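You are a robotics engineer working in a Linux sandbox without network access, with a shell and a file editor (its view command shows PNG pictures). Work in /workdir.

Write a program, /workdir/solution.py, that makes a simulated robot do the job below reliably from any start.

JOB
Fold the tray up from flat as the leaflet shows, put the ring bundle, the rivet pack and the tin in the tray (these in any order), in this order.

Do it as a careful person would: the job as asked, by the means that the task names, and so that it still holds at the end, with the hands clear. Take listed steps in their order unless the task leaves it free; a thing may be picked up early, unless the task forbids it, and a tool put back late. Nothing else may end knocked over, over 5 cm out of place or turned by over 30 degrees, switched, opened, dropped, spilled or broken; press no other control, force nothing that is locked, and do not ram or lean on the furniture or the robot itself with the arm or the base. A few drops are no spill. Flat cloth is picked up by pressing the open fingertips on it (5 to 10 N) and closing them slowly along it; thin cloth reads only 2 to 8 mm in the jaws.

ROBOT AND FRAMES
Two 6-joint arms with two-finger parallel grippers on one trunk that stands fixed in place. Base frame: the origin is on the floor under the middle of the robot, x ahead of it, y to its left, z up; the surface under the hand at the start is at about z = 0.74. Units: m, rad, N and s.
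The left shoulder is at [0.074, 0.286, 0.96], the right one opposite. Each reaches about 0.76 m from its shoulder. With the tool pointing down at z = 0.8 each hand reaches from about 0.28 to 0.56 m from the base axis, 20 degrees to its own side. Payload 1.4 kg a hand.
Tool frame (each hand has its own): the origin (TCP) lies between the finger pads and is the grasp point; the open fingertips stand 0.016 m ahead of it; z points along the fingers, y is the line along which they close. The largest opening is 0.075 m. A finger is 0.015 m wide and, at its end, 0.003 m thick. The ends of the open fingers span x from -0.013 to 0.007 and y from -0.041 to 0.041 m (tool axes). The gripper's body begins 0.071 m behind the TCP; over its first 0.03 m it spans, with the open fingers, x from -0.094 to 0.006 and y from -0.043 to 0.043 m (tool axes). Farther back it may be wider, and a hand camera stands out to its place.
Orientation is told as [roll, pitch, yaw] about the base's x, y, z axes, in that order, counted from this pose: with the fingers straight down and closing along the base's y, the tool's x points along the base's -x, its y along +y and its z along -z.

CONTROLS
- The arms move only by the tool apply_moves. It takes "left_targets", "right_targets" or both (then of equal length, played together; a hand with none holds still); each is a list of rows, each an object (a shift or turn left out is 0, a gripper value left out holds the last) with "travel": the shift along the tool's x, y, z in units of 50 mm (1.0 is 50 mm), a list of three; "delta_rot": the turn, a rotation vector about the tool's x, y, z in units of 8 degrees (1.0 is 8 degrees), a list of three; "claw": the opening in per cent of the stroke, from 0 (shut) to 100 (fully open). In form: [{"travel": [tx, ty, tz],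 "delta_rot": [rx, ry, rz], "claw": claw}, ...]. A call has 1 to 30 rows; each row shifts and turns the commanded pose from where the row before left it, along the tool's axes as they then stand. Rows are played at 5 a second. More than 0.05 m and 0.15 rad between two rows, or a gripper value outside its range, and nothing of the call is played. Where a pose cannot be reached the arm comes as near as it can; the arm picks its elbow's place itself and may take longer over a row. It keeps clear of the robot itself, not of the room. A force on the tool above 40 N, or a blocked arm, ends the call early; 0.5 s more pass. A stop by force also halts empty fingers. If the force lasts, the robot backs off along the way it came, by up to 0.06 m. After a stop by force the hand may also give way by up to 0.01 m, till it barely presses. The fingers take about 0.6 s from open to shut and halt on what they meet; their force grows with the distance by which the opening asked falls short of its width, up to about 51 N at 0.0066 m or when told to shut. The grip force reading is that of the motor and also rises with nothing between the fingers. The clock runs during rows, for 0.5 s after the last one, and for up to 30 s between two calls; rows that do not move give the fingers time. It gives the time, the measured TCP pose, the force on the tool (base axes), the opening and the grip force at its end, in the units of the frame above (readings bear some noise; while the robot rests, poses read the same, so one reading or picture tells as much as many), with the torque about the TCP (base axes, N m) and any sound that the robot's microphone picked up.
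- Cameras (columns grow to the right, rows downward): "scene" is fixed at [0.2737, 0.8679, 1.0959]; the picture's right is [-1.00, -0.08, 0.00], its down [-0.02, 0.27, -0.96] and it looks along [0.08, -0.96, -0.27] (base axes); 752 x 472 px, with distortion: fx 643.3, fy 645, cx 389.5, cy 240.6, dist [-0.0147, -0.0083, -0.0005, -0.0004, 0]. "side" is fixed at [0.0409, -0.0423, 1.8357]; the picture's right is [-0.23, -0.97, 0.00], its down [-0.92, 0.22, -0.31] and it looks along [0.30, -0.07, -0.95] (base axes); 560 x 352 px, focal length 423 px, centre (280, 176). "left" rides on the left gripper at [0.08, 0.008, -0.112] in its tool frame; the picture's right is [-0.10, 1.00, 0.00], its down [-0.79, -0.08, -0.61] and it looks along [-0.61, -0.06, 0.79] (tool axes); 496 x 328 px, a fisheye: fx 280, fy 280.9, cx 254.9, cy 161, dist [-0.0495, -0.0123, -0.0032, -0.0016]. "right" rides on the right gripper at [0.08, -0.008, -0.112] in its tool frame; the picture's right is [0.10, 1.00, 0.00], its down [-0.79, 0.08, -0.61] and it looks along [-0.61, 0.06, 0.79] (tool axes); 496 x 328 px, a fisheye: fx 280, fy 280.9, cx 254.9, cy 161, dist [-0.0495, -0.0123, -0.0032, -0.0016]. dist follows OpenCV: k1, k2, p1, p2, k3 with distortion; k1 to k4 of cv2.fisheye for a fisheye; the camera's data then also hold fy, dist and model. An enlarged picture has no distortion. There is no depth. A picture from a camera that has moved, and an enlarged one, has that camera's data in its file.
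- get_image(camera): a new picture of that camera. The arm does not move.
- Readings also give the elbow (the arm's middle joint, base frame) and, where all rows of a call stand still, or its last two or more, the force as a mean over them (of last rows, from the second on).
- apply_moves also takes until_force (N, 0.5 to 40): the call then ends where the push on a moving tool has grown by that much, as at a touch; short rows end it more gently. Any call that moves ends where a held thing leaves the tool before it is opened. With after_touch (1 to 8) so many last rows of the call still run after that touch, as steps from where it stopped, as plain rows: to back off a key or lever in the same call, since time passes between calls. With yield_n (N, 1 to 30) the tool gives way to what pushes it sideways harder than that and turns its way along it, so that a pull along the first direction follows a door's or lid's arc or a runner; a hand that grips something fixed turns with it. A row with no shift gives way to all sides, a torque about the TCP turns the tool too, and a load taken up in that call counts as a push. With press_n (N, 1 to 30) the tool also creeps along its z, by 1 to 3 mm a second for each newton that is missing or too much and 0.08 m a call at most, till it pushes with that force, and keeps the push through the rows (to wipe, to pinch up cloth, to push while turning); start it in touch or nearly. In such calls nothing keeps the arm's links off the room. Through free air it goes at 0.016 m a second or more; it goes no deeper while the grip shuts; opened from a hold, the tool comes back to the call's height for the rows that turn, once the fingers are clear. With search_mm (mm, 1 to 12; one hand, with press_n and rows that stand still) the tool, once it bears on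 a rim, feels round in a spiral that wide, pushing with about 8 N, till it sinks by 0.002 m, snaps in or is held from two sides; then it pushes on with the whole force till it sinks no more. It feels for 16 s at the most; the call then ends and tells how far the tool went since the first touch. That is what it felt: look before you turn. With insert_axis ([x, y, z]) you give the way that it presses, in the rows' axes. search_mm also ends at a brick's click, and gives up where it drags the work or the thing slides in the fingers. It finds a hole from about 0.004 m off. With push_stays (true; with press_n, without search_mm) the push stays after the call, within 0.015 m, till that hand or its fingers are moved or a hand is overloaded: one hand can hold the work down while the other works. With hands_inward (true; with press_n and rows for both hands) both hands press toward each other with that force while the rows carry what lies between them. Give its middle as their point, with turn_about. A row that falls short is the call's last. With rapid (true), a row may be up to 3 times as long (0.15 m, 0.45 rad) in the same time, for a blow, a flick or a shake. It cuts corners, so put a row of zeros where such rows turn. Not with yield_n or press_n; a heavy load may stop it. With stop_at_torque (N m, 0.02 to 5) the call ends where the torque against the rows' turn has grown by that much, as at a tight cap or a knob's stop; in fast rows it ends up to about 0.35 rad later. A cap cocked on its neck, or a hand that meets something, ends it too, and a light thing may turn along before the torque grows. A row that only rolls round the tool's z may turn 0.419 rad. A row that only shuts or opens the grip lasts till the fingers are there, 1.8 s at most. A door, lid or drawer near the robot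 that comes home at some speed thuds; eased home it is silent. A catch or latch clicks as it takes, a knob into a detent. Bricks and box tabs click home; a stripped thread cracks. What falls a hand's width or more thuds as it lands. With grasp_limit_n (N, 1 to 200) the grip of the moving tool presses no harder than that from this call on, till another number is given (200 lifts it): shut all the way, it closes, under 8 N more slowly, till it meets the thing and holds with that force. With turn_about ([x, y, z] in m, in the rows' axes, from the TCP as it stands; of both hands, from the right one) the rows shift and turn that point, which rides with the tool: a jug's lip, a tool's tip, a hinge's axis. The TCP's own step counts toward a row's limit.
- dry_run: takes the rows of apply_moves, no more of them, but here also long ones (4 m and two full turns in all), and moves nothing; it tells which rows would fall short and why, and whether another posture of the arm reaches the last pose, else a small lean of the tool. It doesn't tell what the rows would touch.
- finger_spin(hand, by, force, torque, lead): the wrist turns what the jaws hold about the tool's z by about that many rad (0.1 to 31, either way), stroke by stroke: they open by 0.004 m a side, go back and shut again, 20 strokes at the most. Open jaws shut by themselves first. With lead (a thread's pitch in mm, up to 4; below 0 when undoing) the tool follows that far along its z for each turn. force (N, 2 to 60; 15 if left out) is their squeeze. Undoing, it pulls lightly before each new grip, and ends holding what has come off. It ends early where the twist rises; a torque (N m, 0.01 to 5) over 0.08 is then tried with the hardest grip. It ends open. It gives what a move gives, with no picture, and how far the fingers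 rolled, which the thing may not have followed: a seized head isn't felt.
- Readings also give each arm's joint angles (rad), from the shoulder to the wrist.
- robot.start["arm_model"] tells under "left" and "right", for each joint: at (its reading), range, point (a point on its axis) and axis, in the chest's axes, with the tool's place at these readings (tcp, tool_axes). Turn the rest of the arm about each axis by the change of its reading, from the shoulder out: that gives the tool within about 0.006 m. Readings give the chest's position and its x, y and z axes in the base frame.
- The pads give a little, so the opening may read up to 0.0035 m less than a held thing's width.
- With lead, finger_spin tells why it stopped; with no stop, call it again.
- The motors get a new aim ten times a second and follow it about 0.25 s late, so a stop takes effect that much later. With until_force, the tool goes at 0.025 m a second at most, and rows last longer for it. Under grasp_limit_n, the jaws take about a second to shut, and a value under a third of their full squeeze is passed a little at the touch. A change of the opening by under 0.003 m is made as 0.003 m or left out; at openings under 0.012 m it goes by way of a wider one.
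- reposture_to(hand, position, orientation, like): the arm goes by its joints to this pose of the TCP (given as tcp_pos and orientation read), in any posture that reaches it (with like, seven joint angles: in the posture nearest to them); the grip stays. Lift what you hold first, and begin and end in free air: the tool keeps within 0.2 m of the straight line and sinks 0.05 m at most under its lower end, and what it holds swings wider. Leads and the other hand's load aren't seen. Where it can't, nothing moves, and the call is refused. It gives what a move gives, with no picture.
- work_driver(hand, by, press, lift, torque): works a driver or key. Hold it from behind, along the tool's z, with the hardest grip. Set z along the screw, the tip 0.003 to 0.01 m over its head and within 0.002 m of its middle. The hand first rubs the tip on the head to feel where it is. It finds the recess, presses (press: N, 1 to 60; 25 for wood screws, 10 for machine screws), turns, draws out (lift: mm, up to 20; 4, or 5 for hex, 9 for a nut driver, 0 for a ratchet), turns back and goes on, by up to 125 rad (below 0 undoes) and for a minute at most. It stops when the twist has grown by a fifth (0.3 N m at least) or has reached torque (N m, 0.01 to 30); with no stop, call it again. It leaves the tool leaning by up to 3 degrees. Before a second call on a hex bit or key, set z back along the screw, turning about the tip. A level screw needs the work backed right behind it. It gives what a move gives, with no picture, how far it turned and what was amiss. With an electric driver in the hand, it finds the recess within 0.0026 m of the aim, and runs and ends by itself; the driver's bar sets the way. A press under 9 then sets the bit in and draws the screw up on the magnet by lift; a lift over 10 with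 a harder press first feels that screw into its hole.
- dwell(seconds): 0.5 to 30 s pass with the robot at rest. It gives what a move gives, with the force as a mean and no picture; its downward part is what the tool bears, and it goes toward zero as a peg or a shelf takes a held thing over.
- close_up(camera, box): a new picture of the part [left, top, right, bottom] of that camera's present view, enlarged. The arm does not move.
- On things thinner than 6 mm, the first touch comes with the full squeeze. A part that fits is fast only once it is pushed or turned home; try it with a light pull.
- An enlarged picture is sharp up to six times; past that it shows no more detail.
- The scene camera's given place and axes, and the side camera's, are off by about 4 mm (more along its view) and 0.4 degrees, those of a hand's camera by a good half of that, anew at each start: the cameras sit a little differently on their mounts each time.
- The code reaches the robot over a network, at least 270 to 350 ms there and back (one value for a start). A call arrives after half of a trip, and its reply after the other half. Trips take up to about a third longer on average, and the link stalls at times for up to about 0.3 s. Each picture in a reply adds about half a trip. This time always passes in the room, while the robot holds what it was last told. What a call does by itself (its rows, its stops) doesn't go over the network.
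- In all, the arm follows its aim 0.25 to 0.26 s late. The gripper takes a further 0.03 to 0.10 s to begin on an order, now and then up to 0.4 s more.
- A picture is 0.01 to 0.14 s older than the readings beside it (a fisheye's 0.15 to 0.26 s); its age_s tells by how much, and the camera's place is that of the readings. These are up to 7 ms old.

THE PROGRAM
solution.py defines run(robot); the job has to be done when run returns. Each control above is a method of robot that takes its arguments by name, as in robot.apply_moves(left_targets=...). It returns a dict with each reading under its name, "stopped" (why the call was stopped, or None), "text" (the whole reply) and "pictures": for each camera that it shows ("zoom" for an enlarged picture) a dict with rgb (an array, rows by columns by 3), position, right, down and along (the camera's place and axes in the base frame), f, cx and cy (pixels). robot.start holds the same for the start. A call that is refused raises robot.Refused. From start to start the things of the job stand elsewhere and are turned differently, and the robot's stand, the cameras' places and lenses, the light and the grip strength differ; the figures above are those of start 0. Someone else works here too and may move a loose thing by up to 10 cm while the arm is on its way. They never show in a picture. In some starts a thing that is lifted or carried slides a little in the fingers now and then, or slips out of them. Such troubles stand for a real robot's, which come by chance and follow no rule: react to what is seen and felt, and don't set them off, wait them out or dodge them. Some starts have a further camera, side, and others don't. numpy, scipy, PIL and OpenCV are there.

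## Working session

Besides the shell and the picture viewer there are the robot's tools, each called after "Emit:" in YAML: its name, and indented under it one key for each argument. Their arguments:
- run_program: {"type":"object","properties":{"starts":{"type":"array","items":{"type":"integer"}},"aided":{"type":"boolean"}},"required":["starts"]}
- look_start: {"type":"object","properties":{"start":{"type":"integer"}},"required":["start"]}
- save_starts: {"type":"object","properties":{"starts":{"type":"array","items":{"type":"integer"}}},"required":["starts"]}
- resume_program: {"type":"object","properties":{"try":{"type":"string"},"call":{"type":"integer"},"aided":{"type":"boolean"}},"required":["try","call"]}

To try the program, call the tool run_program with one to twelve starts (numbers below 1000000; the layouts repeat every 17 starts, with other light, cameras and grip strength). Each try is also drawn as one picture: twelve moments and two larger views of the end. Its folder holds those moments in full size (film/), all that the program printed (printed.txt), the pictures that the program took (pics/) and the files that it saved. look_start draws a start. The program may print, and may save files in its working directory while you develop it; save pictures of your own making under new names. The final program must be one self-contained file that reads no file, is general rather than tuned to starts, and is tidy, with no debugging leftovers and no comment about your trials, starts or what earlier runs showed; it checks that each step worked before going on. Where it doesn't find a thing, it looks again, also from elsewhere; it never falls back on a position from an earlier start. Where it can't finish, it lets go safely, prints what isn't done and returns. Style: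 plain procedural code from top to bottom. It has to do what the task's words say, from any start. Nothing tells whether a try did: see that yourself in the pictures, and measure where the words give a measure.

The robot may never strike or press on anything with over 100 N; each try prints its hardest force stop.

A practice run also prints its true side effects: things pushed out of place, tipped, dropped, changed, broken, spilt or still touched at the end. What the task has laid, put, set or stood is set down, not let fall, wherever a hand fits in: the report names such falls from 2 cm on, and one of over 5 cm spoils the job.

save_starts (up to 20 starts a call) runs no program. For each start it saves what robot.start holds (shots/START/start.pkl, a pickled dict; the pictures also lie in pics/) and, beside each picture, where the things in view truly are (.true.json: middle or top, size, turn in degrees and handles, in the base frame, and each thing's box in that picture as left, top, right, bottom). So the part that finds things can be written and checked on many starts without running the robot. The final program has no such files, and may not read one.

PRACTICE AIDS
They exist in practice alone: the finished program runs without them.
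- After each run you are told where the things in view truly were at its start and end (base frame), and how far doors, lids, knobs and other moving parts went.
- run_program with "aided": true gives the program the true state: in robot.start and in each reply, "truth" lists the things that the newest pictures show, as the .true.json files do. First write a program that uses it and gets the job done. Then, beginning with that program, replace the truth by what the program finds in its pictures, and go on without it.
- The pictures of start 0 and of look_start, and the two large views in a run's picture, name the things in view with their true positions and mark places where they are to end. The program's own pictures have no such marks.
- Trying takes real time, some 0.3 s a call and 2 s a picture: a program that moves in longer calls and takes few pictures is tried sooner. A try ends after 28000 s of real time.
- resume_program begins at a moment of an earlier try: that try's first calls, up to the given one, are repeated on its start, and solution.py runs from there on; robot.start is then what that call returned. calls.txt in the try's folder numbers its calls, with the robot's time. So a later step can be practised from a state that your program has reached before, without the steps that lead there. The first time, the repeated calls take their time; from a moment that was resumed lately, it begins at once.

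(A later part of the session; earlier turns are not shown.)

View /workdir/runs/064_start2005/film.png

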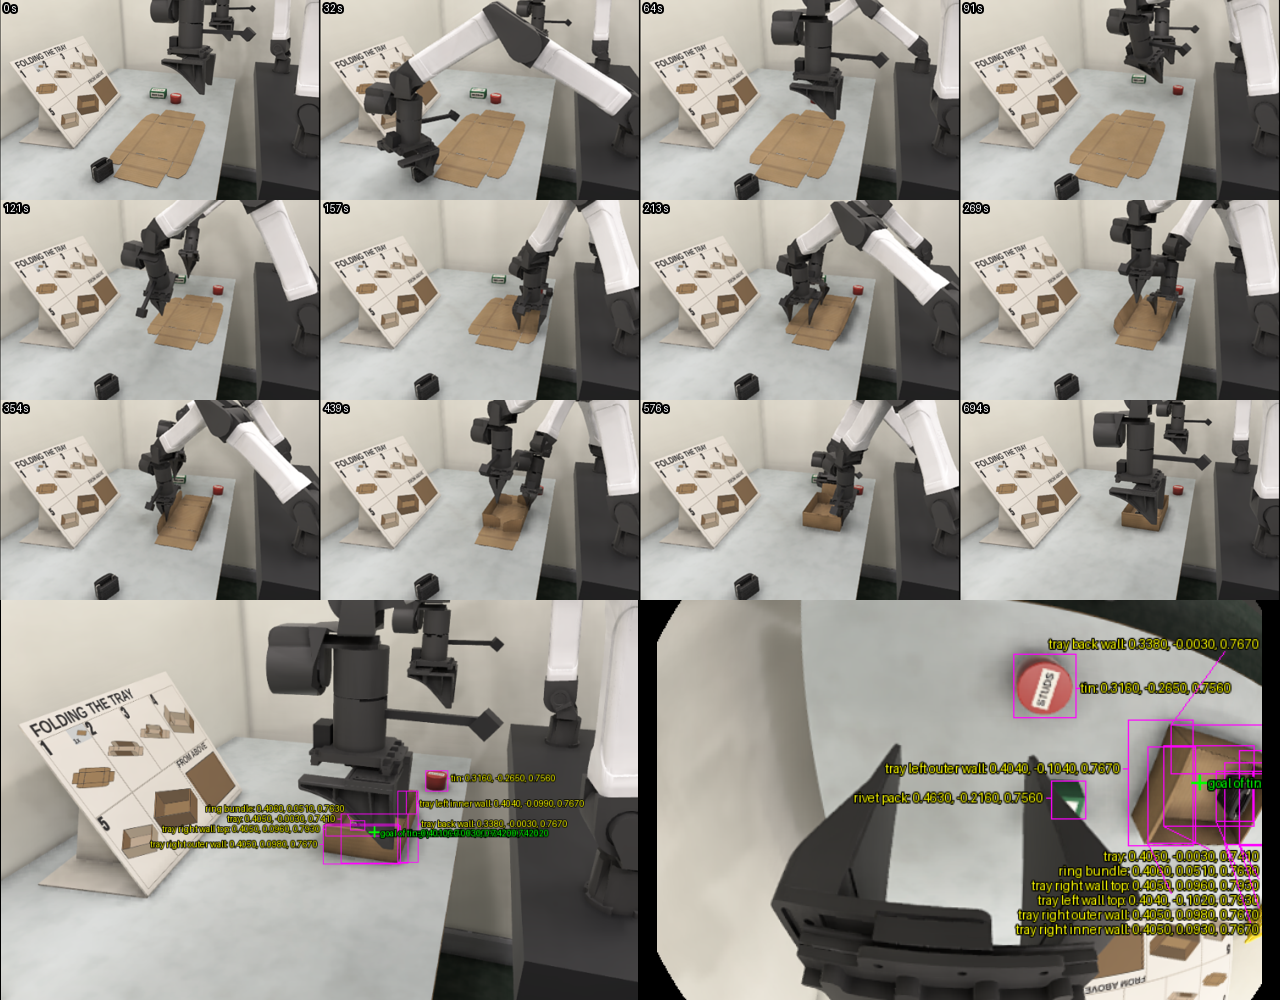

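```bash
cd /workdir && cat src/c_things.py
```

```text
# ---------------------------------------------------------------- looking round

# Viewpoints of the left hand, mirrored for the right: fingertips' x, y and height, yaw, lean, side lean, opening.
WIDE_VIEWS = [(0.27, 0.13, 0.21, 0, 0, 0, 0), (0.28, 0.33, 0.21, -10, 0, 0, 0), (0.39, 0.27, 0.19, 5, 12, 0, OPEN),
              (0.37, 0.26, 0.17, -75, 10, 0, OPEN), (0.33, 0.12, 0.18, -15, 0, -22, 0)]
# The same, with x counted from the folding place and the hands turned as they will be for the folding.
CLOSE_VIEWS = [(-0.05, 0.11, 0.11, 0, 0, 0, 0), (0, 0.13, 0.09, 0, 0, -45, 0), (0.05, 0.18, 0.09, -90, 30, 0, 0),
               (0, 0.16, 0.11, -90, 12, 22, 0), (-0.04, 0.16, 0.11, -90, 10, -15, 0), (0, 0.19, 0.14, -90, 5, 0, 0)]


def views_from(viewpoints, ahead=0):
    views = []
    for x, y, height, yaw, lean, side, width in viewpoints:
        travel({hand: aim(hand, [x + ahead, SIDE[hand] * y, height], downward(SIDE[hand] * yaw, lean, SIDE[hand] * side),
                          frame=WORLD) for hand in HANDS}, dict.fromkeys(HANDS, width))
        views += snap()
    return views


def measure_blank(viewpoints, ahead=0):
    """Find the flat blank from these viewpoints, or else from farther out or nearer in. Returns the views."""
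    for farther in (0, 0.025, -0.01):
        views = views_from(viewpoints, ahead + farther)
        if calibrate(views):
            return views
    raise Snag('the blank is not seen clearly')


def survey():
    """Find the blank, the things, the free parts of the table and a place to fold at."""
    views = measure_blank(WIDE_VIEWS)
    S.things = {name: spot(name, views) for name in SHAPES}
    grid = table_grid()
    bare = from_above(views, [(np.hypot(view.red, view.blue) < 0.055) & (view.light > 0.4) for view in views])[0] > 0.5
    blank = silhouette(bare.shape, (laid(BLANK, *tray_place()) - grid[0, 0])[:, 1::-1] * 100, TRAY_SPLITS)
    S.free = bare | (cv2.dilate(blank, np.ones((3, 3), np.uint8)) > 0)
    ahead, open_rows = grid[:, 0, 0], S.free[:, np.abs(grid[0, :, 1]) < 0.175].mean(1) > 0.55
    near_edge, far_edge = ahead[open_rows.argmax()] - 0.005, ahead[~open_rows & (ahead > 0.48)].min(initial=1) - 0.005
    S.home = np.clip(near_edge + EDGE + 0.012, np.clip(far_edge - EDGE - 0.026, 0.365, 0.385), 0.43)
    return True


def search(name):
    """Look for a thing from where the hands are, then from all round."""
    for viewpoints, ahead in (([], 0), (WIDE_VIEWS[1:3], 0), (WIDE_VIEWS, 0.04)):
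        S.things[name] = spot(name, views_from(viewpoints, ahead) or snap())
        if S.things[name]:
            return
    raise Snag(f'the {name} is not in sight')


# ---------------------------------------------------------------- picking and placing

# Where each thing should go in the tray: y, and the yaw of its long side.
SLOTS = {'ring bundle': (0.056, 0), 'rivet pack': (-0.05, 0), 'tin': (0.005, 90)}
GRIP_FORCE = 10


def block(x, y, yaw, length, width, height=HEIGHT):
    return SimpleNamespace(place=np.array([x, y, yaw]), shape=(length, width, height, 0))


def tray_block():
    return block(*tray_place(), 2 * CREASE, 2 * END)


def obstacles(name):
    """The other things, and the tray's walls once they stand."""
    others = [thing for other, thing in S.things.items() if thing and other != name]
    if S.tray['wall', FAR] < 45:
        return others
    middles = laid(np.array([CREASE * X, -CREASE * X, (END - 0.002) * Y, (0.002 - END) * Y]), *tray_place())
    sizes = [(0.003, 2 * END)] * 2 + [(2 * CREASE, 0.008)] * 2
    return others + [block(x, y, S.tray['yaw'], *size) for (x, y, _), size in zip(middles, sizes)]


def room(points, things):
    """The least horizontal gap between things and those of the points that lie under their tops."""
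    return min((gap_to(thing, points[points[:, 2] < TABLE + thing.shape[2] + 0.003]).min(initial=1) for thing in things),
               default=1)


def finger_points(tip, axes, width):
    return tip + TABLE * Z + (np.vstack(gripper_parts(width)[:2]) - TIP) @ axes.T


def choose_grasp(name, like=None):
    """The handiest way to take a thing across its narrow side, or None; like limits the choice to ones near that."""
    thing, others, best = S.things[name], obstacles(name), (np.inf, None)
    length, width, height, _ = thing.shape
    yaws = range(-180, 180, 15) if length == width else [(thing.place[2] + half) % 360 - 180 for half in (0, 180)]
    for hand, yaw, lean, side in product(HANDS, yaws, (10, 20, 0, 30, -10, -20), (0, -10, 10, -20, 20)):
        cost = (abs(lean - 11) + 3 * abs(side) + 0.1 * abs(yaw + 30 * SIDE[hand])
                + 150 * np.linalg.norm(thing.place[:2] - arm_base(hand)[:2]))
        axes = downward(yaw, lean, side)
        tip = np.r_[thing.place[:2], max(0.33 * height, 0.005 + OPEN / 2 * np.sin(np.radians(abs(side))))]
        hover = tip - 0.078 * axes[:, 2]
        if like and (hand != like.hand or np.linalg.norm(twist(axes, like.axes)) > 0.35):
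            continue
        if cost < best[0] and reaches(hand, tip, axes) and reaches(hand, hover, axes):
            jaws = min(width + 0.03, OPEN)
            gap = room(finger_points(tip, axes, jaws), others)
            cost += 1e4 * max(0.008 - gap, 0)
            if cost < best[0]:
                best = cost, SimpleNamespace(hand=hand, tip=tip, hover=hover, axes=axes, yaw=yaw, lean=lean, side=side,
                                             jaws=jaws, gap=gap)
    return best[1]


def upright(grasp):
    return grasp is not None and grasp.side == 0 and 0 <= grasp.lean <= 20


def go_over(name):
    """Bring an open hand over a thing, again and again till its camera sees it lie as the grasp was planned."""
    for _ in range(5):
        if not S.things[name]:
            search(name)
        planned, grasp = S.things[name], choose_grasp(name)
        if not grasp:
            raise Snag(f'the {name} is out of reach')
        stand_aside([OTHER[grasp.hand]])
        travel({grasp.hand: aim(grasp.hand, grasp.hover, grasp.axes, frame=WORLD)}, {grasp.hand: OPEN})
        seen = S.things[name] = spot(name, snap([grasp.hand]))
        if seen and np.linalg.norm(seen.place[:2] - planned.place[:2]) < 0.015:
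            exact = choose_grasp(name, grasp)
            if exact and exact.gap > min(grasp.gap - 0.004, 0.003):
                return exact
    raise Snag(f'the {name} does not stay in view')


def holds(hand, name):
    return -0.014 < opening(hand) - S.things[name].shape[1] < 0.009


def carry_path(name, grasp, place, yaw):
    """Commands that carry a thing low over the table and over what stands in between to above a place, or None."""
    hand, shares = grasp.hand, np.linspace(0, 1, 13)
    line = grasp.tip[:2] + np.outer(shares, place - grasp.tip[:2])
    needs = np.full(len(line), 0.015)
    for thing in obstacles(name):
        needs = np.maximum(needs, (gap_to(thing, line) < 0.07) * (thing.shape[2] + 0.02))
    heights = (needs - np.maximum(np.linalg.norm(line[:, None] - line, axis=2) - 0.02, 0)).max(1) + grasp.tip[2]
    for last_yaw in sorted((yaw + 180 * half for half in range(-3, 4)), key=lambda angle: abs(angle - grasp.yaw))[:3]:
        path = [(np.r_[point, height], downward(grasp.yaw + share * (last_yaw - grasp.yaw), grasp.lean, grasp.side * (1 - share)))
                for point, height, share in zip(line, heights, shares)]
        if all(reaches(hand, *pose) for pose in path[2:] + [(np.r_[place, grasp.tip[2]], path[-1][1])]):
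            return path
    return None


def shift(name, grasp, choose_place):
    """Take a thing, carry it to the place chosen for it and set it down there."""
    hand, thing = grasp.hand, S.things[name]
    path = choose_place(name, grasp)
    if not path:
        raise Snag(f'no place for the {name}')
    pose = lambda tip, axes: aim(hand, tip, axes, frame=WORLD)
    go(hand, [pose(grasp.hover, grasp.axes), pose(grasp.tip, grasp.axes)], grasp.jaws, step=0.015, still=1)
    go(hand, [], 0, still=5, grasp_limit_n=GRIP_FORCE)
    try:
        if not holds(hand, name):
            raise Snag(f'the {name} is not in the jaws')
        go(hand, [pose(*point) for point in path], step=0.025, still=1, carrying=True)
        tip, axes = path[-1]
        if gap_to(tray_block(), tip) < 0:
            tip, axes = follow_tray(hand, tip, axes)
        if not holds(hand, name):
            raise Snag(f'the {name} has slipped out')
        low = np.r_[tip[:2], 0.33 * thing.shape[2]]
        go(hand, [pose(tip, axes), pose(low, axes)], step=0.012, still=1, carrying=True)
        if where(hand, frame=WORLD)[2] > low[2] + 0.016:
            raise Snag(f'the {name} does not go down')
    except Snag:
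        if holds(hand, name) and np.linalg.norm(where(hand, frame=WORLD) - grasp.tip) > 0.015:
            here = np.argmin([np.linalg.norm(point[0][:2] - where(hand, frame=WORLD)[:2]) for point in path])
            go(hand, [pose(*point) for point in path[here::-1]] + [pose(grasp.tip, grasp.axes)], step=0.02, still=1)
        S.things[name] = None
        raise
    width = min(opening(hand) + 0.011, OPEN)
    go(hand, [], width, still=3)
    go(hand, [pose(np.r_[tip[:2], 0.09], axes)], width, step=0.015)
    thing.place = np.r_[tip[:2], np.degrees(np.arctan2(axes[1, 1], axes[0, 1])) - 90]


def follow_tray(hand, tip, axes):
    """The same pose over the tray, after a fresh look at where the tray is."""
    origin, frame_axes = tray_frame()
    look(snap([hand]))
    change = tray_frame()[1] @ frame_axes.T
    return tray_frame()[0] - TABLE * Z + change @ (tip + TABLE * Z - origin), change @ axes


def work_zone(height):
    """Blocks that the blank and the hands will sweep, which things this high must keep out of."""
    zone = [block(S.home, 0, 0, 0.33, 0.4), block(S.home + 0.04, 0, 0, 0.16, 0.7 if height > 0.035 else 0.61)]
    for place in np.linspace(tray_place(), [S.home, 0, 0], 6):
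        zone += [block(*place, 0.265, 0.35), block(*place, 0.16, 0.45)]
    return zone


def in_the_way(name):
    thing = S.things[name]
    return room(laid(body_points(thing.shape), *thing.place), work_zone(thing.shape[2])) < 0


def place_aside(name, grasp):
    """A carry to the nearest free spot of the table that is out of the way and in easy reach."""
    thing, grid = S.things[name], table_grid()
    free = (S.free | (gap_to(thing, grid) < 0.025)).astype(np.uint8)
    good = cv2.distanceTransform(free, cv2.DIST_L2, 5) >= 5.5
    radius = np.linalg.norm(body_points(thing.shape)[:, :2], axis=1).max()
    for area in work_zone(thing.shape[2]):
        good &= gap_to(area, grid) > radius + 0.008
    for other in obstacles(name):
        good &= gap_to(other, grid) > radius + 0.04
    good &= (np.linalg.norm(grid[..., :2] - arm_base(grasp.hand)[:2], axis=-1) < 0.47) & (grid[..., 0] > 0.295)
    for place in sorted(grid[good][:, :2], key=lambda point: np.linalg.norm(point - thing.place[:2]))[:60:3]:
        for change in (0, -30, 30, -60, 60):
            path = carry_path(name, grasp, place, grasp.yaw + change)
            if path:
                return path
    return None


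def place_in_tray(name, grasp):
    """A carry to the spot in the tray that is nearest to the thing's slot and leaves room for it and the fingers."""
    thing, others, spots = S.things[name], obstacles(name), []
    for x, y, yaw in product((-0.025, 0, 0.025), np.linspace(-0.064, 0.064, 65), (0, 90)):
        place, world_yaw = laid(np.array([x, y, 0]), *tray_place())[:2], S.tray['yaw'] + yaw
        fingers = [finger_points(np.r_[place, grasp.tip[2]], downward(world_yaw + half, grasp.lean), thing.shape[1] + 0.004)
                   for half in (0, 180)]
        gap = min(room(laid(body_points(thing.shape), *place, world_yaw), others), room(np.vstack(fingers), others) + 0.004)
        if all(gap_to(other, place) > 0 for other in others):
            astray = np.hypot(x, y - SLOTS[name][0]) + 0.03 * (yaw != SLOTS[name][1])
            spots.append((min(gap, 0.012) - 0.15 * astray, gap, place, world_yaw))
    for _, gap, place, yaw in sorted(spots, key=lambda found: -found[0])[:20]:
        path = carry_path(name, grasp, place, yaw) if gap > 0.002 else None
        if path:
            return path
    return None


def clear_away(name):
    """Set a thing aside if it lies where the folding needs room."""
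    if not S.things[name]:
        search(name)
    if in_the_way(name):
        grasp = go_over(name)
        shift(name, grasp, place_aside)
        S.things[name] = spot(name, snap([grasp.hand]))
    return S.things[name] and not in_the_way(name)


def in_tray(name):
    thing = S.things[name]
    return bool(thing) and gap_to(tray_block(), laid(body_points(thing.shape), *thing.place)).max() < 0.002


def check_tray(hand, name):
    """Look into the tray from above for the tray itself, for this thing and for those that were in it before."""
    names = [other for other in SHAPES if other == name or in_tray(other)]
    stand_aside([OTHER[hand]])
    travel({hand: aim(hand, [0, SIDE[hand] * 0.03, 0.13], across(hand))}, {hand: OPEN})
    views = snap([hand])
    look(views)
    S.things.update({other: spot(other, views) for other in names})


def put_in(name):
    """Put a thing in the tray. One that is awkward to reach is first brought nearer; one that has fallen into the
    tray is set down anew if the fingers have room."""
    for hand in HANDS:
        if not S.things[name]:
            check_tray(hand, name)
    if not S.things[name]:
        search(name)
    if in_tray(name):
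        grasp = choose_grasp(name)
        if not (upright(grasp) and grasp.gap > 0.006 and place_in_tray(name, grasp)):
            return True
    grasp = go_over(name)
    if not upright(grasp) and not in_tray(name):
        shift(name, grasp, place_aside)
        grasp = go_over(name)
    shift(name, grasp, place_in_tray)
    check_tray(grasp.hand, name)
    return in_tray(name)
```

```bash
cd /workdir && tail -45 runs/064_start2005/calls.txt | cut -c1-260; ls runs/064_start2005/pics | tail -30
```

```text
262 581.0 s apply_moves
263 582.6 s apply_moves
264 585.4 s apply_moves
265 589.5 s apply_moves
266 593.5 s apply_moves
267 595.3 s apply_moves
268 597.5 s apply_moves
269 599.3 s apply_moves
270 600.7 s apply_moves
271 602.3 s apply_moves
272 603.7 s apply_moves
273 607.8 s apply_moves
274 608.0 s get_image
275 610.1 s apply_moves
276 611.5 s apply_moves
277 613.7 s apply_moves
278 617.8 s apply_moves
279 624.6 s apply_moves
280 627.6 s apply_moves
281 628.8 s apply_moves
282 629.1 s get_image
283 633.5 s apply_moves
284 637.5 s apply_moves
285 643.5 s apply_moves
286 643.8 s get_image
287 646.6 s apply_moves
288 648.2 s apply_moves
289 650.2 s apply_moves
290 654.3 s apply_moves
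291 654.5 s get_image
292 659.1 s apply_moves
293 661.7 s apply_moves
294 662.0 s get_image
295 666.3 s apply_moves
296 670.1 s apply_moves
297 674.5 s apply_moves
298 676.3 s apply_moves
299 678.1 s apply_moves
300 680.7 s apply_moves
301 681.9 s apply_moves
302 686.0 s apply_moves
303 687.2 s apply_moves
304 687.5 s get_image
305 692.5 s apply_moves
306 693.7 s apply_moves
226_left.json
226_left.png
233_left.json
233_left.png
240_left.json
240_left.png
248_left.json
248_left.png
255_left.json
255_left.png
275_left.json
275_left.png
283_right.json
283_right.png
292_right.json
292_right.png
298_right.json
298_right.png
318_right.json
318_right.png
326_left.json
326_left.png
331_left.json
331_left.png
336_left.json
336_left.png
339_right.json
339_right.png
350_left.json
350_left.png
```

```bash
cd /workdir && cat mont.py; P=runs/064_start2005/pics; python3 mont.py pics/m.png 2 496 $P/336_left.png $P/339_right.png $P/350_left.png; cat $P/350_left.json; cat src/b_vision.py
```

```text
import sys, cv2, numpy as np
def mont(files, out, cols=2, w=752):
    ims=[]
    for f in files:
        im=cv2.imread(f) if isinstance(f,str) else f
        h=int(round(w*472/752)); s=min(w/im.shape[1],h/im.shape[0])
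        im=cv2.resize(im,None,fx=s,fy=s,interpolation=cv2.INTER_AREA if s<1 else cv2.INTER_CUBIC)
        c=np.zeros((h,w,3),np.uint8); c[:im.shape[0],:im.shape[1]]=im[:h,:w]
        if isinstance(f,str): cv2.putText(c,f.split('/')[-1][:-4],(4,14),0,0.45,(0,255,255),1)
        ims.append(c)
    while len(ims)%cols: ims.append(np.zeros_like(ims[0]))
    cv2.imwrite(out,np.vstack([np.hstack(ims[i:i+cols]) for i in range(0,len(ims),cols)]))
if __name__=='__main__':
    mont(sys.argv[4:],sys.argv[1],int(sys.argv[2]),int(sys.argv[3]))
{"position": [0.3984, 0.105, 0.9913], "right": [0.9999, -0.0104, -0.0054], "down": [-0.0043, -0.7554, 0.6553], "along": [-0.0109, -0.6553, -0.7553], "f": 280.0, "cx": 254.9, "cy": 161.0, "fy": 280.9, "dist": [-0.0495, -0.0123, -0.0032, -0.0016], "model": "fisheye", "age_s": 0.18}
# ---------------------------------------------------------------- pictures

def prism(outline, low, high):
    return np.vstack([np.c_[outline, np.full(len(outline), z)] for z in np.linspace(low, high, 4)])


def gripper_parts(width):
    """A gripper's two fingers and its body, as points in its tool frame."""
    finger = np.array([(x, width / 2 + y, TIP[2] - up) for up in np.linspace(0, 0.077, 12)
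                       for x in np.linspace(0.007, -0.007 - up, 3) for y in (0, 0.003 + 0.22 * up + 0.009 * (up > 0.07))])
    body = np.array(list(product((-0.095, 0.012), np.linspace(-0.052, 0.052, 5), (-0.066, -0.2))))
    return [finger, finger * [1, -1, 1], body]


def to_pixels(view, points):
    """Pixels of points given in the camera's axes."""
    radius = np.hypot(points[:, 0], points[:, 1]) + 1e-9
    angle = np.arctan2(radius, points[:, 2])
    angle = angle * np.polyval(view.lens, np.minimum(angle, 1.2) ** 2)
    return points[:, :2] * (angle / radius)[:, None] * view.focal + view.middle


def camera_pose(view, arm=None):
    arm = S.arm[view.hand] if arm is None else arm
    position, axes = pose_for(view.hand, view.joints + joint_errors(view.joints, arm))
    return position + axes @ (view.mount[0] + arm[11:14]), axes @ cv2.Rodrigues(arm[14:17])[0] @ view.mount[1]


def project(view, points, camera=None):
    origin, axes = camera or camera_pose(view)
    return to_pixels(view, (points - origin) @ axes)


def on_level(view, pixel, height):
    """The point at a height above the table that a pixel shows, or None."""
    offset = (pixel - view.middle) / view.focal
    radius = np.linalg.norm(offset) + 1e-9
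    angles = np.linspace(0, 1.2, 50)
    angle = np.interp(radius, angles * np.polyval(view.lens, angles ** 2), angles)
    origin, axes = camera_pose(view)
    ray = axes @ np.r_[offset / radius * np.sin(angle), np.cos(angle)]
    return origin + ray * (TABLE + height - origin[2]) / ray[2] if ray[2] < -0.2 else None


def sample(image, pixels):
    """An image's values at pixels, zero outside of it."""
    grid = pixels.reshape(len(pixels), -1, 2).astype(np.float32)
    return cv2.remap(image, grid[..., 0], grid[..., 1], cv2.INTER_LINEAR).reshape(pixels.shape[:-1])


def silhouette(size, pixels, splits=None):
    """Mask of the polygons into which the pixels split, or else of their convex hull."""
    mask = np.zeros(size, np.uint8)
    pixels = np.round(pixels * 8).astype(np.int32)
    for polygon in [cv2.convexHull(pixels)] if splits is None else np.split(pixels, splits):
        cv2.fillPoly(mask, [polygon], 1, shift=3)
    return mask


def read_view(hand, picture):
    """A picture with its camera, its colours as they differ from the table's, and what the grippers leave in view."""
    position, axes = reading(hand)
    view = SimpleNamespace(
        hand=hand, joints=joints_for(hand, (position, axes)), lens=np.r_[np.array(picture['dist'])[::-1], 1],
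        focal=np.array([picture['f'], picture['fy']]), middle=np.array([picture['cx'], picture['cy']]),
        mount=((picture['position'] - position) @ axes,
               axes.T @ np.column_stack([picture['right'], picture['down'], picture['along']])))
    image = cv2.GaussianBlur(picture['rgb'].astype(np.float32), (0, 0), 0.9) + 2
    light, red, blue = image.mean(2), np.log(image[..., 0] / image[..., 1]), np.log(image[..., 2] / image[..., 1])
    bright = light > 0.6 * np.percentile(light, 90)
    coolest = bright & (red - blue <= np.percentile((red - blue)[bright], 20))
    S.casts[hand].append((np.median(red[coolest]), np.median(blue[coolest])))
    cast = np.median(S.casts[hand], axis=0).astype(np.float32)
    level = np.percentile(light[coolest], 70)
    if level > 250:
        level = max(level, np.median(light[-60:, 150:-150]) / 0.2)
    view.red, view.blue, view.light = red - cast[0], blue - cast[1], light / np.float32(level)
    # Overexposure clips the card's red first and its green next; both are made up from the blue that is left.
    view.blue = np.where(image[..., 1] > 253, 1.6 * view.blue, view.blue)
    view.red = np.where(image[..., 0] > 253, np.maximum(view.red, -0.6 * view.blue), view.red)

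    hidden = np.zeros(light.shape, np.uint8)
    for part in gripper_parts(opening(hand)):
        hidden |= silhouette(light.shape, to_pixels(view, (part - view.mount[0]) @ view.mount[1]))
    position, axes = true_pose(OTHER[hand])
    origin, camera_axes = camera_pose(view)
    for part in gripper_parts(opening(OTHER[hand])):
        points = (position + part @ axes.T - origin) @ camera_axes
        if points[:, 2].max() > 0.05:
            hidden |= silhouette(light.shape, to_pixels(view, points[points[:, 2] > 0]))
    rows, columns = np.indices(light.shape)
    hidden |= np.hypot(columns - light.shape[1] / 2, rows - light.shape[0] / 2) > 0.54 * light.shape[1]
    view.seen = cv2.dilate(hidden, np.ones((13, 13), np.uint8)) == 0

    warmth = (0.2 * view.red - 0.28 * view.blue) / 0.118
    brown = (np.abs(0.28 * view.red + 0.2 * view.blue) < 0.06) & (warmth < 2.2)
    known = view.seen & brown & (view.light > np.where(warmth > 0.5, 0.14, 0.38))
    view.card = (np.clip(3 * (warmth - 0.5), -1, 1) * known).astype(np.float32)
    return view


def snap(hands=HANDS):
    return [read_view(hand, note(S.robot.get_image(camera=hand))['pictures'][hand]) for hand in hands]


def table_grid():
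    """Points on the table a centimetre apart, rows along x and columns along y."""
    return np.stack(np.meshgrid(np.linspace(0.1, 0.75, 66), np.linspace(-0.6, 0.6, 121), TABLE, indexing='ij'), -1)[:, :, 0]


def from_above(views, images):
    """The mean of the views' images over the table grid, and where any of them sees it."""
    grid = table_grid()
    total, count = np.zeros((2,) + grid.shape[:2])
    for view, image in zip(views, images):
        pixels = project(view, grid.reshape(-1, 3)).reshape(grid.shape[:2] + (2,))
        total += sample((image * view.seen).astype(np.float32), pixels)
        count += sample(view.seen.astype(np.float32), pixels)
    return total / np.maximum(count, 0.5), count > 0.5


# ---------------------------------------------------------------- fitting outlines to pictures
# A score image is +1 where a pixel looks like the thing sought, -1 where it doesn't and 0 where that isn't known.

def edge_offsets(score, pixels, splits, reach):
    """For the model's points on its outline: index, outward normal, offset to the edge seen, and the share that fits."""
    soft = cv2.GaussianBlur(silhouette(score.shape, pixels, splits).astype(np.float32), (0, 0), 1.5)
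    slope = np.column_stack([sample(soft, pixels - e) - sample(soft, pixels + e) for e in np.eye(2)])
    steep = np.linalg.norm(slope, axis=1)
    inside = (pixels > 3).all(1) & (pixels < np.array(score.shape[::-1]) - 4).all(1)
    index = np.flatnonzero(inside & (steep > 0.3) & (np.abs(sample(soft, pixels) - 0.6) < 0.2))
    if not len(index):
        return index, np.zeros((0, 2)), np.zeros(0), np.zeros(0, bool)
    normals = slope[index] / steep[index, None]
    steps = np.arange(-reach - 2, reach + 3)
    profile = sample(score, pixels[index, None] + normals[:, None] * steps[:, None])
    last = np.clip(profile.cumsum(1).argmax(1), 1, len(steps) - 3)
    before, inner, outer, after = (profile[np.arange(len(index)), last + k] for k in (-1, 0, 1, 2))
    found = (before > 0.3) & (inner > 0) & (outer <= 0) & (after < -0.3)
    offsets = steps[last] + inner / np.maximum(inner - outer, 1e-6)
    within, without = profile[:, reach - 1], profile[:, reach + 5]
    fits = ((within > 0) & (without < 0))[np.minimum(np.abs(within), np.abs(without)) > 0.3]
    return index[found], normals[found], offsets[found], fits


def fit(scores, model, splits, start, prior, spread, reaches):
    """Adjust the values of which model() makes pixels for each score image, till the outlines lie on the edges.

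    Returns the values and, for each image, which of the outline's visible points fit.
    """
    values = np.array(start, float)
    for reach in reaches:
        pixels = model(values)
        nudged = [model(values + nudge) for nudge in np.diag(spread * 1e-3)]
        matrix, vector = np.eye(len(values)), (prior - values) / spread
        for number, score in enumerate(scores):
            index, normals, offsets, _ = edge_offsets(score, pixels[number], splits, reach)
            slopes = np.array([((other[number] - pixels[number])[index] * normals).sum(1) for other in nudged]) * 1e3
            noise = max(reach / 3, 1.2)
            weights = 0.3 / (noise ** 2 + offsets ** 2)
            matrix += slopes * weights @ slopes.T
            vector += slopes @ (weights * offsets)
        values += np.linalg.solve(matrix, vector) * spread
    return values, [edge_offsets(score, pixels, splits, 3)[3] for score, pixels in zip(scores, model(values))]


def cover(scores, pixels, splits):
    """By how many pixels the score images speak for a silhouette."""
    return sum(float(score[silhouette(score.shape, these, splits) > 0].sum()) for score, these in zip(scores, pixels))


# ---------------------------------------------------------------- the tray's shape and place

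CREASE, EDGE, END, EAR_HINGE, HEIGHT = 0.066, 0.1185, 0.1005, 0.0985, 0.053


def dotted(*corners):
    """Points about a centimetre apart round a polygon whose corners are given in millimetres."""
    corners = np.array(corners) / 1000
    counts = np.ceil(np.linalg.norm(np.roll(corners, -1, 0) - corners, axis=1) / 0.011).astype(int)
    return np.vstack([np.linspace(a, b, count, endpoint=False) for a, b, count in zip(corners, np.roll(corners, -1, 0), counts)])


FLOOR_PANEL = dotted((-66, -100.5), (66, -100.5), (66, 100.5), (-66, 100.5))
WALL_PANEL = dotted((0, -99.5), (52.5, -99.5), (52.5, 99.5), (0, 99.5))
EAR_PANEL = dotted((0, 2), (57, 2), (60.8, 6), (60.8, 35), (36.5, 48.5), (0, 51))
END_PANELS = {'outer': (0.0525, dotted((0, -64), (52.5, -64), (52.5, 64), (0, 64))),
              'top': (0.005, dotted((0, -64), (5, -64), (5, 64), (0, 64))),
              'inner': (0.049, dotted((0, -64), (49, -61), (49, -48), (51, -46), (51, -24), (49, -22),
                                      (49, 22), (51, 24), (51, 46), (49, 48), (49, 61), (0, 64)))}
PLACE = ['x', 'y', 'yaw']
WALLS = [('wall', wall) for wall in (NEAR, FAR)]
EARS = [('ear', wall, end) for wall in (NEAR, FAR) for end in HANDS]
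FLAPS = [(panel, end) for end in HANDS for panel in END_PANELS]
FLAT = dict.fromkeys(WALLS + EARS + FLAPS, 0.0)


def tray_panels(tray):
    """The outlines of the tray's panels in its own frame, given its hinges' angles."""
    panels = [FLOOR_PANEL @ [X, Y]]
    for wall in (NEAR, FAR):
        angle = np.radians(tray['wall', wall])
        up, inward = np.cos(angle) * wall * X + np.sin(angle) * Z, np.cos(angle) * Z - np.sin(angle) * wall * X
        panels.append(wall * CREASE * X + WALL_PANEL @ [up, Y])
        for end in HANDS:
            angle = np.radians(tray['ear', wall, end])
            out = np.cos(angle) * SIDE[end] * Y + np.sin(angle) * inward
            panels.append(wall * CREASE * X + SIDE[end] * EAR_HINGE * Y + EAR_PANEL @ [out, up])
    for end in HANDS:
        hinge, angle = SIDE[end] * END * Y, 0
        for name, (length, outline) in END_PANELS.items():
            angle += np.radians(tray[name, end])
            out = np.cos(angle) * SIDE[end] * Y + np.sin(angle) * Z
            panels.append(hinge + outline @ [out, X])
            hinge = hinge + length * out
    return panels


TRAY_SPLITS = np.cumsum([len(panel) for panel in tray_panels(FLAT)])[:-1]
BLANK = np.vstack(tray_panels(FLAT))


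def laid(points, x, y, yaw):
    """Points of a thing that stands on the table at this place."""
    cos, sin = np.cos(np.radians(yaw)), np.sin(np.radians(yaw))
    return points @ [[cos, sin, 0], [-sin, cos, 0], Z] + [x, y, TABLE + 0.001]


def tray_place():
    return np.array([S.tray[key] for key in PLACE])


def find_blank(views):
    """The rough place of the flat blank."""
    card = from_above(views, [view.card for view in views])[0].astype(np.float32)
    best = []
    for yaw in range(-90, 90, 5):
        template = silhouette((51, 51), laid(BLANK, 0, 0, yaw)[:, 1::-1] * 100 + 25, TRAY_SPLITS).astype(np.float32)
        match = cv2.filter2D(card, -1, template / template.sum(), borderType=cv2.BORDER_CONSTANT)
        best.append((match.max(), *table_grid().reshape(-1, 3)[match.argmax(), :2], yaw))
    return np.array(max(best)[1:])


def fit_arms(rounds):
    """The arms' errors and the blank's places that fit rounds of views of it, and how well the last round fits."""
    size = len(ARM_SPREAD)

    def unpack(values):
        return dict(zip(HANDS, values[:2 * size].reshape(2, -1))), values[2 * size:].reshape(-1, 3)

    def model(values):
        arms, places = unpack(values)
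        blanks = [laid(BLANK, *place) for place in places]
        return [project(view, blank, camera_pose(view, arms[view.hand]))
                for (views, _), blank in zip(rounds, blanks) for view in views]

    places = np.concatenate([place for _, place in rounds])
    values, fits = fit([view.card for views, _ in rounds for view in views], model, TRAY_SPLITS,
                       np.r_[S.arm['left'], S.arm['right'], places], np.r_[np.zeros(2 * size), places],
                       np.r_[ARM_SPREAD, ARM_SPREAD, [0.1, 0.1, 30] * len(rounds)],
                       (20, 10, 5, 4) if len(rounds) > 1 else (48, 48, 36, 24, 14, 8, 5, 4))
    count = len(rounds[-1][0])
    shares = [these.mean() for these in fits[-count:] if len(these) > 15]
    return *unpack(values), min(shares) if len(shares) >= count / 2 else 0


def calibrate(views):
    """Fit the arms' errors and the flat blank's place to these views of it and to earlier ones, if they agree."""
    for guides in (views, views[::2], views[1::2]):
        rounds = S.rounds[:1] + S.rounds[1:][-3:] + [(views, find_blank(guides))]
        arms, places, quality = fit_arms(rounds)
        if quality > 0.5:
            S.arm, S.rounds = arms, [(these, place) for (these, _), place in zip(rounds, places)]
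            S.tray.update(zip(PLACE, places[-1]))
            return True
    return False


def fit_tray(views, tray, moved):
    """The tray as these views show it, the hinges that were moved sought over all their range, and how well it fits."""
    scores, cameras = [view.card for view in views], [camera_pose(view) for view in views]

    def pixels(tray):
        points = laid(np.vstack(tray_panels(tray)), tray['x'], tray['y'], tray['yaw'])
        return [project(view, points, camera) for view, camera in zip(views, cameras)]

    def refine(tray, keys, reaches):
        spread = np.array([0.03, 0.03, 15] + [20 if key in moved else 3 for key in keys[3:]])
        start = np.array([tray[key] for key in keys])
        values, fits = fit(scores, lambda values: pixels({**tray, **dict(zip(keys, values))}), TRAY_SPLITS,
                           start, start, spread, reaches)
        return {**tray, **dict(zip(keys, values))}, np.concatenate(fits)

    tray, _ = refine(tray, PLACE, (40, 24, 12))
    for key in moved:
        angles = np.r_[tray[key], 0:110:12]
        merits = [cover(scores, pixels({**tray, key: angle}), TRAY_SPLITS) - abs(angle - tray[key]) for angle in angles]
        tray[key] = angles[np.argmax(merits)]
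    tray, fits = refine(tray, PLACE + [key for key in FLAT if key in moved or key[0] != 'inner'], (12, 7, 4, 4))
    return SimpleNamespace(tray=tray, quality=fits.sum() / max(len(fits), 30), cover=cover(scores, pixels(tray), TRAY_SPLITS))


def look(views, moved=None):
    """Find the tray's place and hinge angles anew. moved gives the angles expected of hinges that were worked on."""
    moved = moved or {}
    expected = {**S.tray, **moved}
    best = fit_tray(views, expected, list(moved))
    for share in (0.5, 0) if moved else ():
        partly = {key: S.tray[key] + share * (angle - S.tray[key]) for key, angle in moved.items()}
        other = fit_tray(views, {**S.tray, **partly}, list(moved))
        if other.cover > 1.01 * best.cover:
            best = other
    if best.quality < 0.6:
        points, scores = np.vstack(tray_panels(expected)), [view.card for view in views]
        places = tray_place() + list(product(np.linspace(-0.12, 0.12, 9), np.linspace(-0.12, 0.12, 9), (-24, -12, 0, 12, 24)))
        merits = [cover(scores, [project(view, laid(points, *place)) for view in views], TRAY_SPLITS) for place in places]
        expected.update(zip(PLACE, places[np.argmax(merits)]))
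        best = max(best, fit_tray(views, expected, [key for key in FLAT if key[0] != 'inner']), key=lambda found: found.quality)
    if best.quality < 0.45:
        raise Snag('the tray is not seen clearly')
    S.tray = best.tray


# ---------------------------------------------------------------- the three things

# Length, width, height and corner radius of each thing, as it stands and as it would lie if it had tipped over.
SHAPES = {'ring bundle': [(0.054, 0.035, 0.042, 0.012), (0.054, 0.042, 0.035, 0.004)],
          'rivet pack': [(0.07, 0.045, 0.032, 0.001), (0.07, 0.032, 0.045, 0.001)],
          'tin': [(0.049, 0.049, 0.032, 0.0245), (0.049, 0.032, 0.049, 0.001)]}


def body_points(shape):
    length, width, height, radius = shape
    angles = np.radians([quarter + part for quarter in range(0, 360, 90) for part in (1, 30, 60, 89)])
    ways = np.column_stack([np.cos(angles), np.sin(angles)])
    outline = np.sign(ways) * [length / 2 - radius, width / 2 - radius] + ways * radius
    return prism(np.vstack([outline, (outline + np.roll(outline, 1, 0))[::4] / 2]), 0, height)


def gap_to(thing, points):
    """Horizontal distance of points from a thing's footprint, negative within it."""
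    length, width, _, radius = thing.shape
    local = (np.asarray(points)[..., :2] - thing.place[:2]) @ turn(Z, thing.place[2])[:2, :2]
    beyond = np.abs(local) - [length / 2 - radius, width / 2 - radius]
    return np.linalg.norm(np.maximum(beyond, 0), axis=-1) + np.minimum(beyond.max(-1), 0) - radius


def thing_score(view, name):
    """Score image of a thing by its colour, labels and ties filled in, and the middles of its patches."""
    if name == 'ring bundle':
        # In the tray it stands out from the brown even where it is paler and warmer than would do on the table.
        within = silhouette(view.seen.shape, project(view, laid(prism(FLOOR_PANEL, 0, HEIGHT), *tray_place()))) * (S.stage == 'folded')
        colour = (view.light < 0.3 + 0.15 * within) & (np.abs(view.red) < 0.25) & (view.red - view.blue < 0.25 + 0.1 * within)
    elif name == 'rivet pack':
        colour = (view.red < -0.2) & (view.blue < -0.1) & (view.light > 0.1)
    else:
        colour = (view.red > 0.5) & (view.blue > -0.3) & (view.light > 0.1)
    colour = cv2.morphologyEx((colour & view.seen).astype(np.uint8), cv2.MORPH_CLOSE, np.ones((7, 7), np.uint8))
    colour = cv2.morphologyEx(colour, cv2.MORPH_OPEN, np.ones((2, 2), np.uint8), anchor=(0, 0))
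    middles = []
    for contour in cv2.findContours(colour, cv2.RETR_EXTERNAL, cv2.CHAIN_APPROX_SIMPLE)[0]:
        hull = cv2.convexHull(contour)
        if 80 < cv2.contourArea(hull) < 30000:
            cv2.fillPoly(colour, [hull], 1)
            middles.append((hull.min(0) + hull.max(0))[0] / 2)
    return (cv2.GaussianBlur(colour.astype(np.float32), (0, 0), 0.8) * 2 - 1) * view.seen, middles


def likeness(scores, pixels):
    """Near 1 where the patches fill the silhouettes and end at them."""
    agreeing = area = 0
    for score, these in zip(scores, pixels):
        inner = silhouette(score.shape, these) > 0
        outer = silhouette(score.shape, these.mean(0) + 1.4 * (these - these.mean(0))) > 0
        agreeing += (score[inner] > 0).sum() - (score[outer & ~inner] > 0).sum()
        area += (score[inner] != 0).sum() + 0.15 * (cv2.contourArea(cv2.convexHull(these.astype(np.float32))) * inner.any())
    return 1.15 * agreeing / max(area, 200)


def spot(name, views):
    """The thing's place and shape as these views show it, or None."""
    scores, middles = zip(*[thing_score(view, name) for view in views])
    cameras = [camera_pose(view) for view in views]

    def pixels(shape, place):
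        points = laid(body_points(shape), *place)
        return [project(view, points, camera) for view, camera in zip(views, cameras)]

    def merit(shape, place):
        return likeness(scores, pixels(shape, place))

    upright = SHAPES[name][0]
    places = [on_level(view, middle, upright[2] / 2) for view, these in zip(views, middles) for middle in these]
    places = [np.r_[place[:2], 45] for place in places if place is not None and 0.15 < place[0] < 0.8 and abs(place[1]) < 0.62]
    if not places:
        return None
    rough, results = max(places, key=lambda place: merit(upright, place)), []
    for shape in SHAPES[name]:
        place = rough
        for reaches in ((14, 8), (8, 5, 4)):
            place = max((np.r_[place[:2], yaw] for yaw in range(0, 180, 20)), key=lambda place: merit(shape, place))
            place, _ = fit(scores, lambda values: pixels(shape, values), None, place, place, np.array([0.03, 0.03, 40]), reaches)
        results.append(SimpleNamespace(place=place, shape=shape, merit=merit(shape, place) - 0.04 * (shape != upright)))
    best = max(results, key=lambda result: result.merit)
    return best if best.merit > 0.4 else None
```

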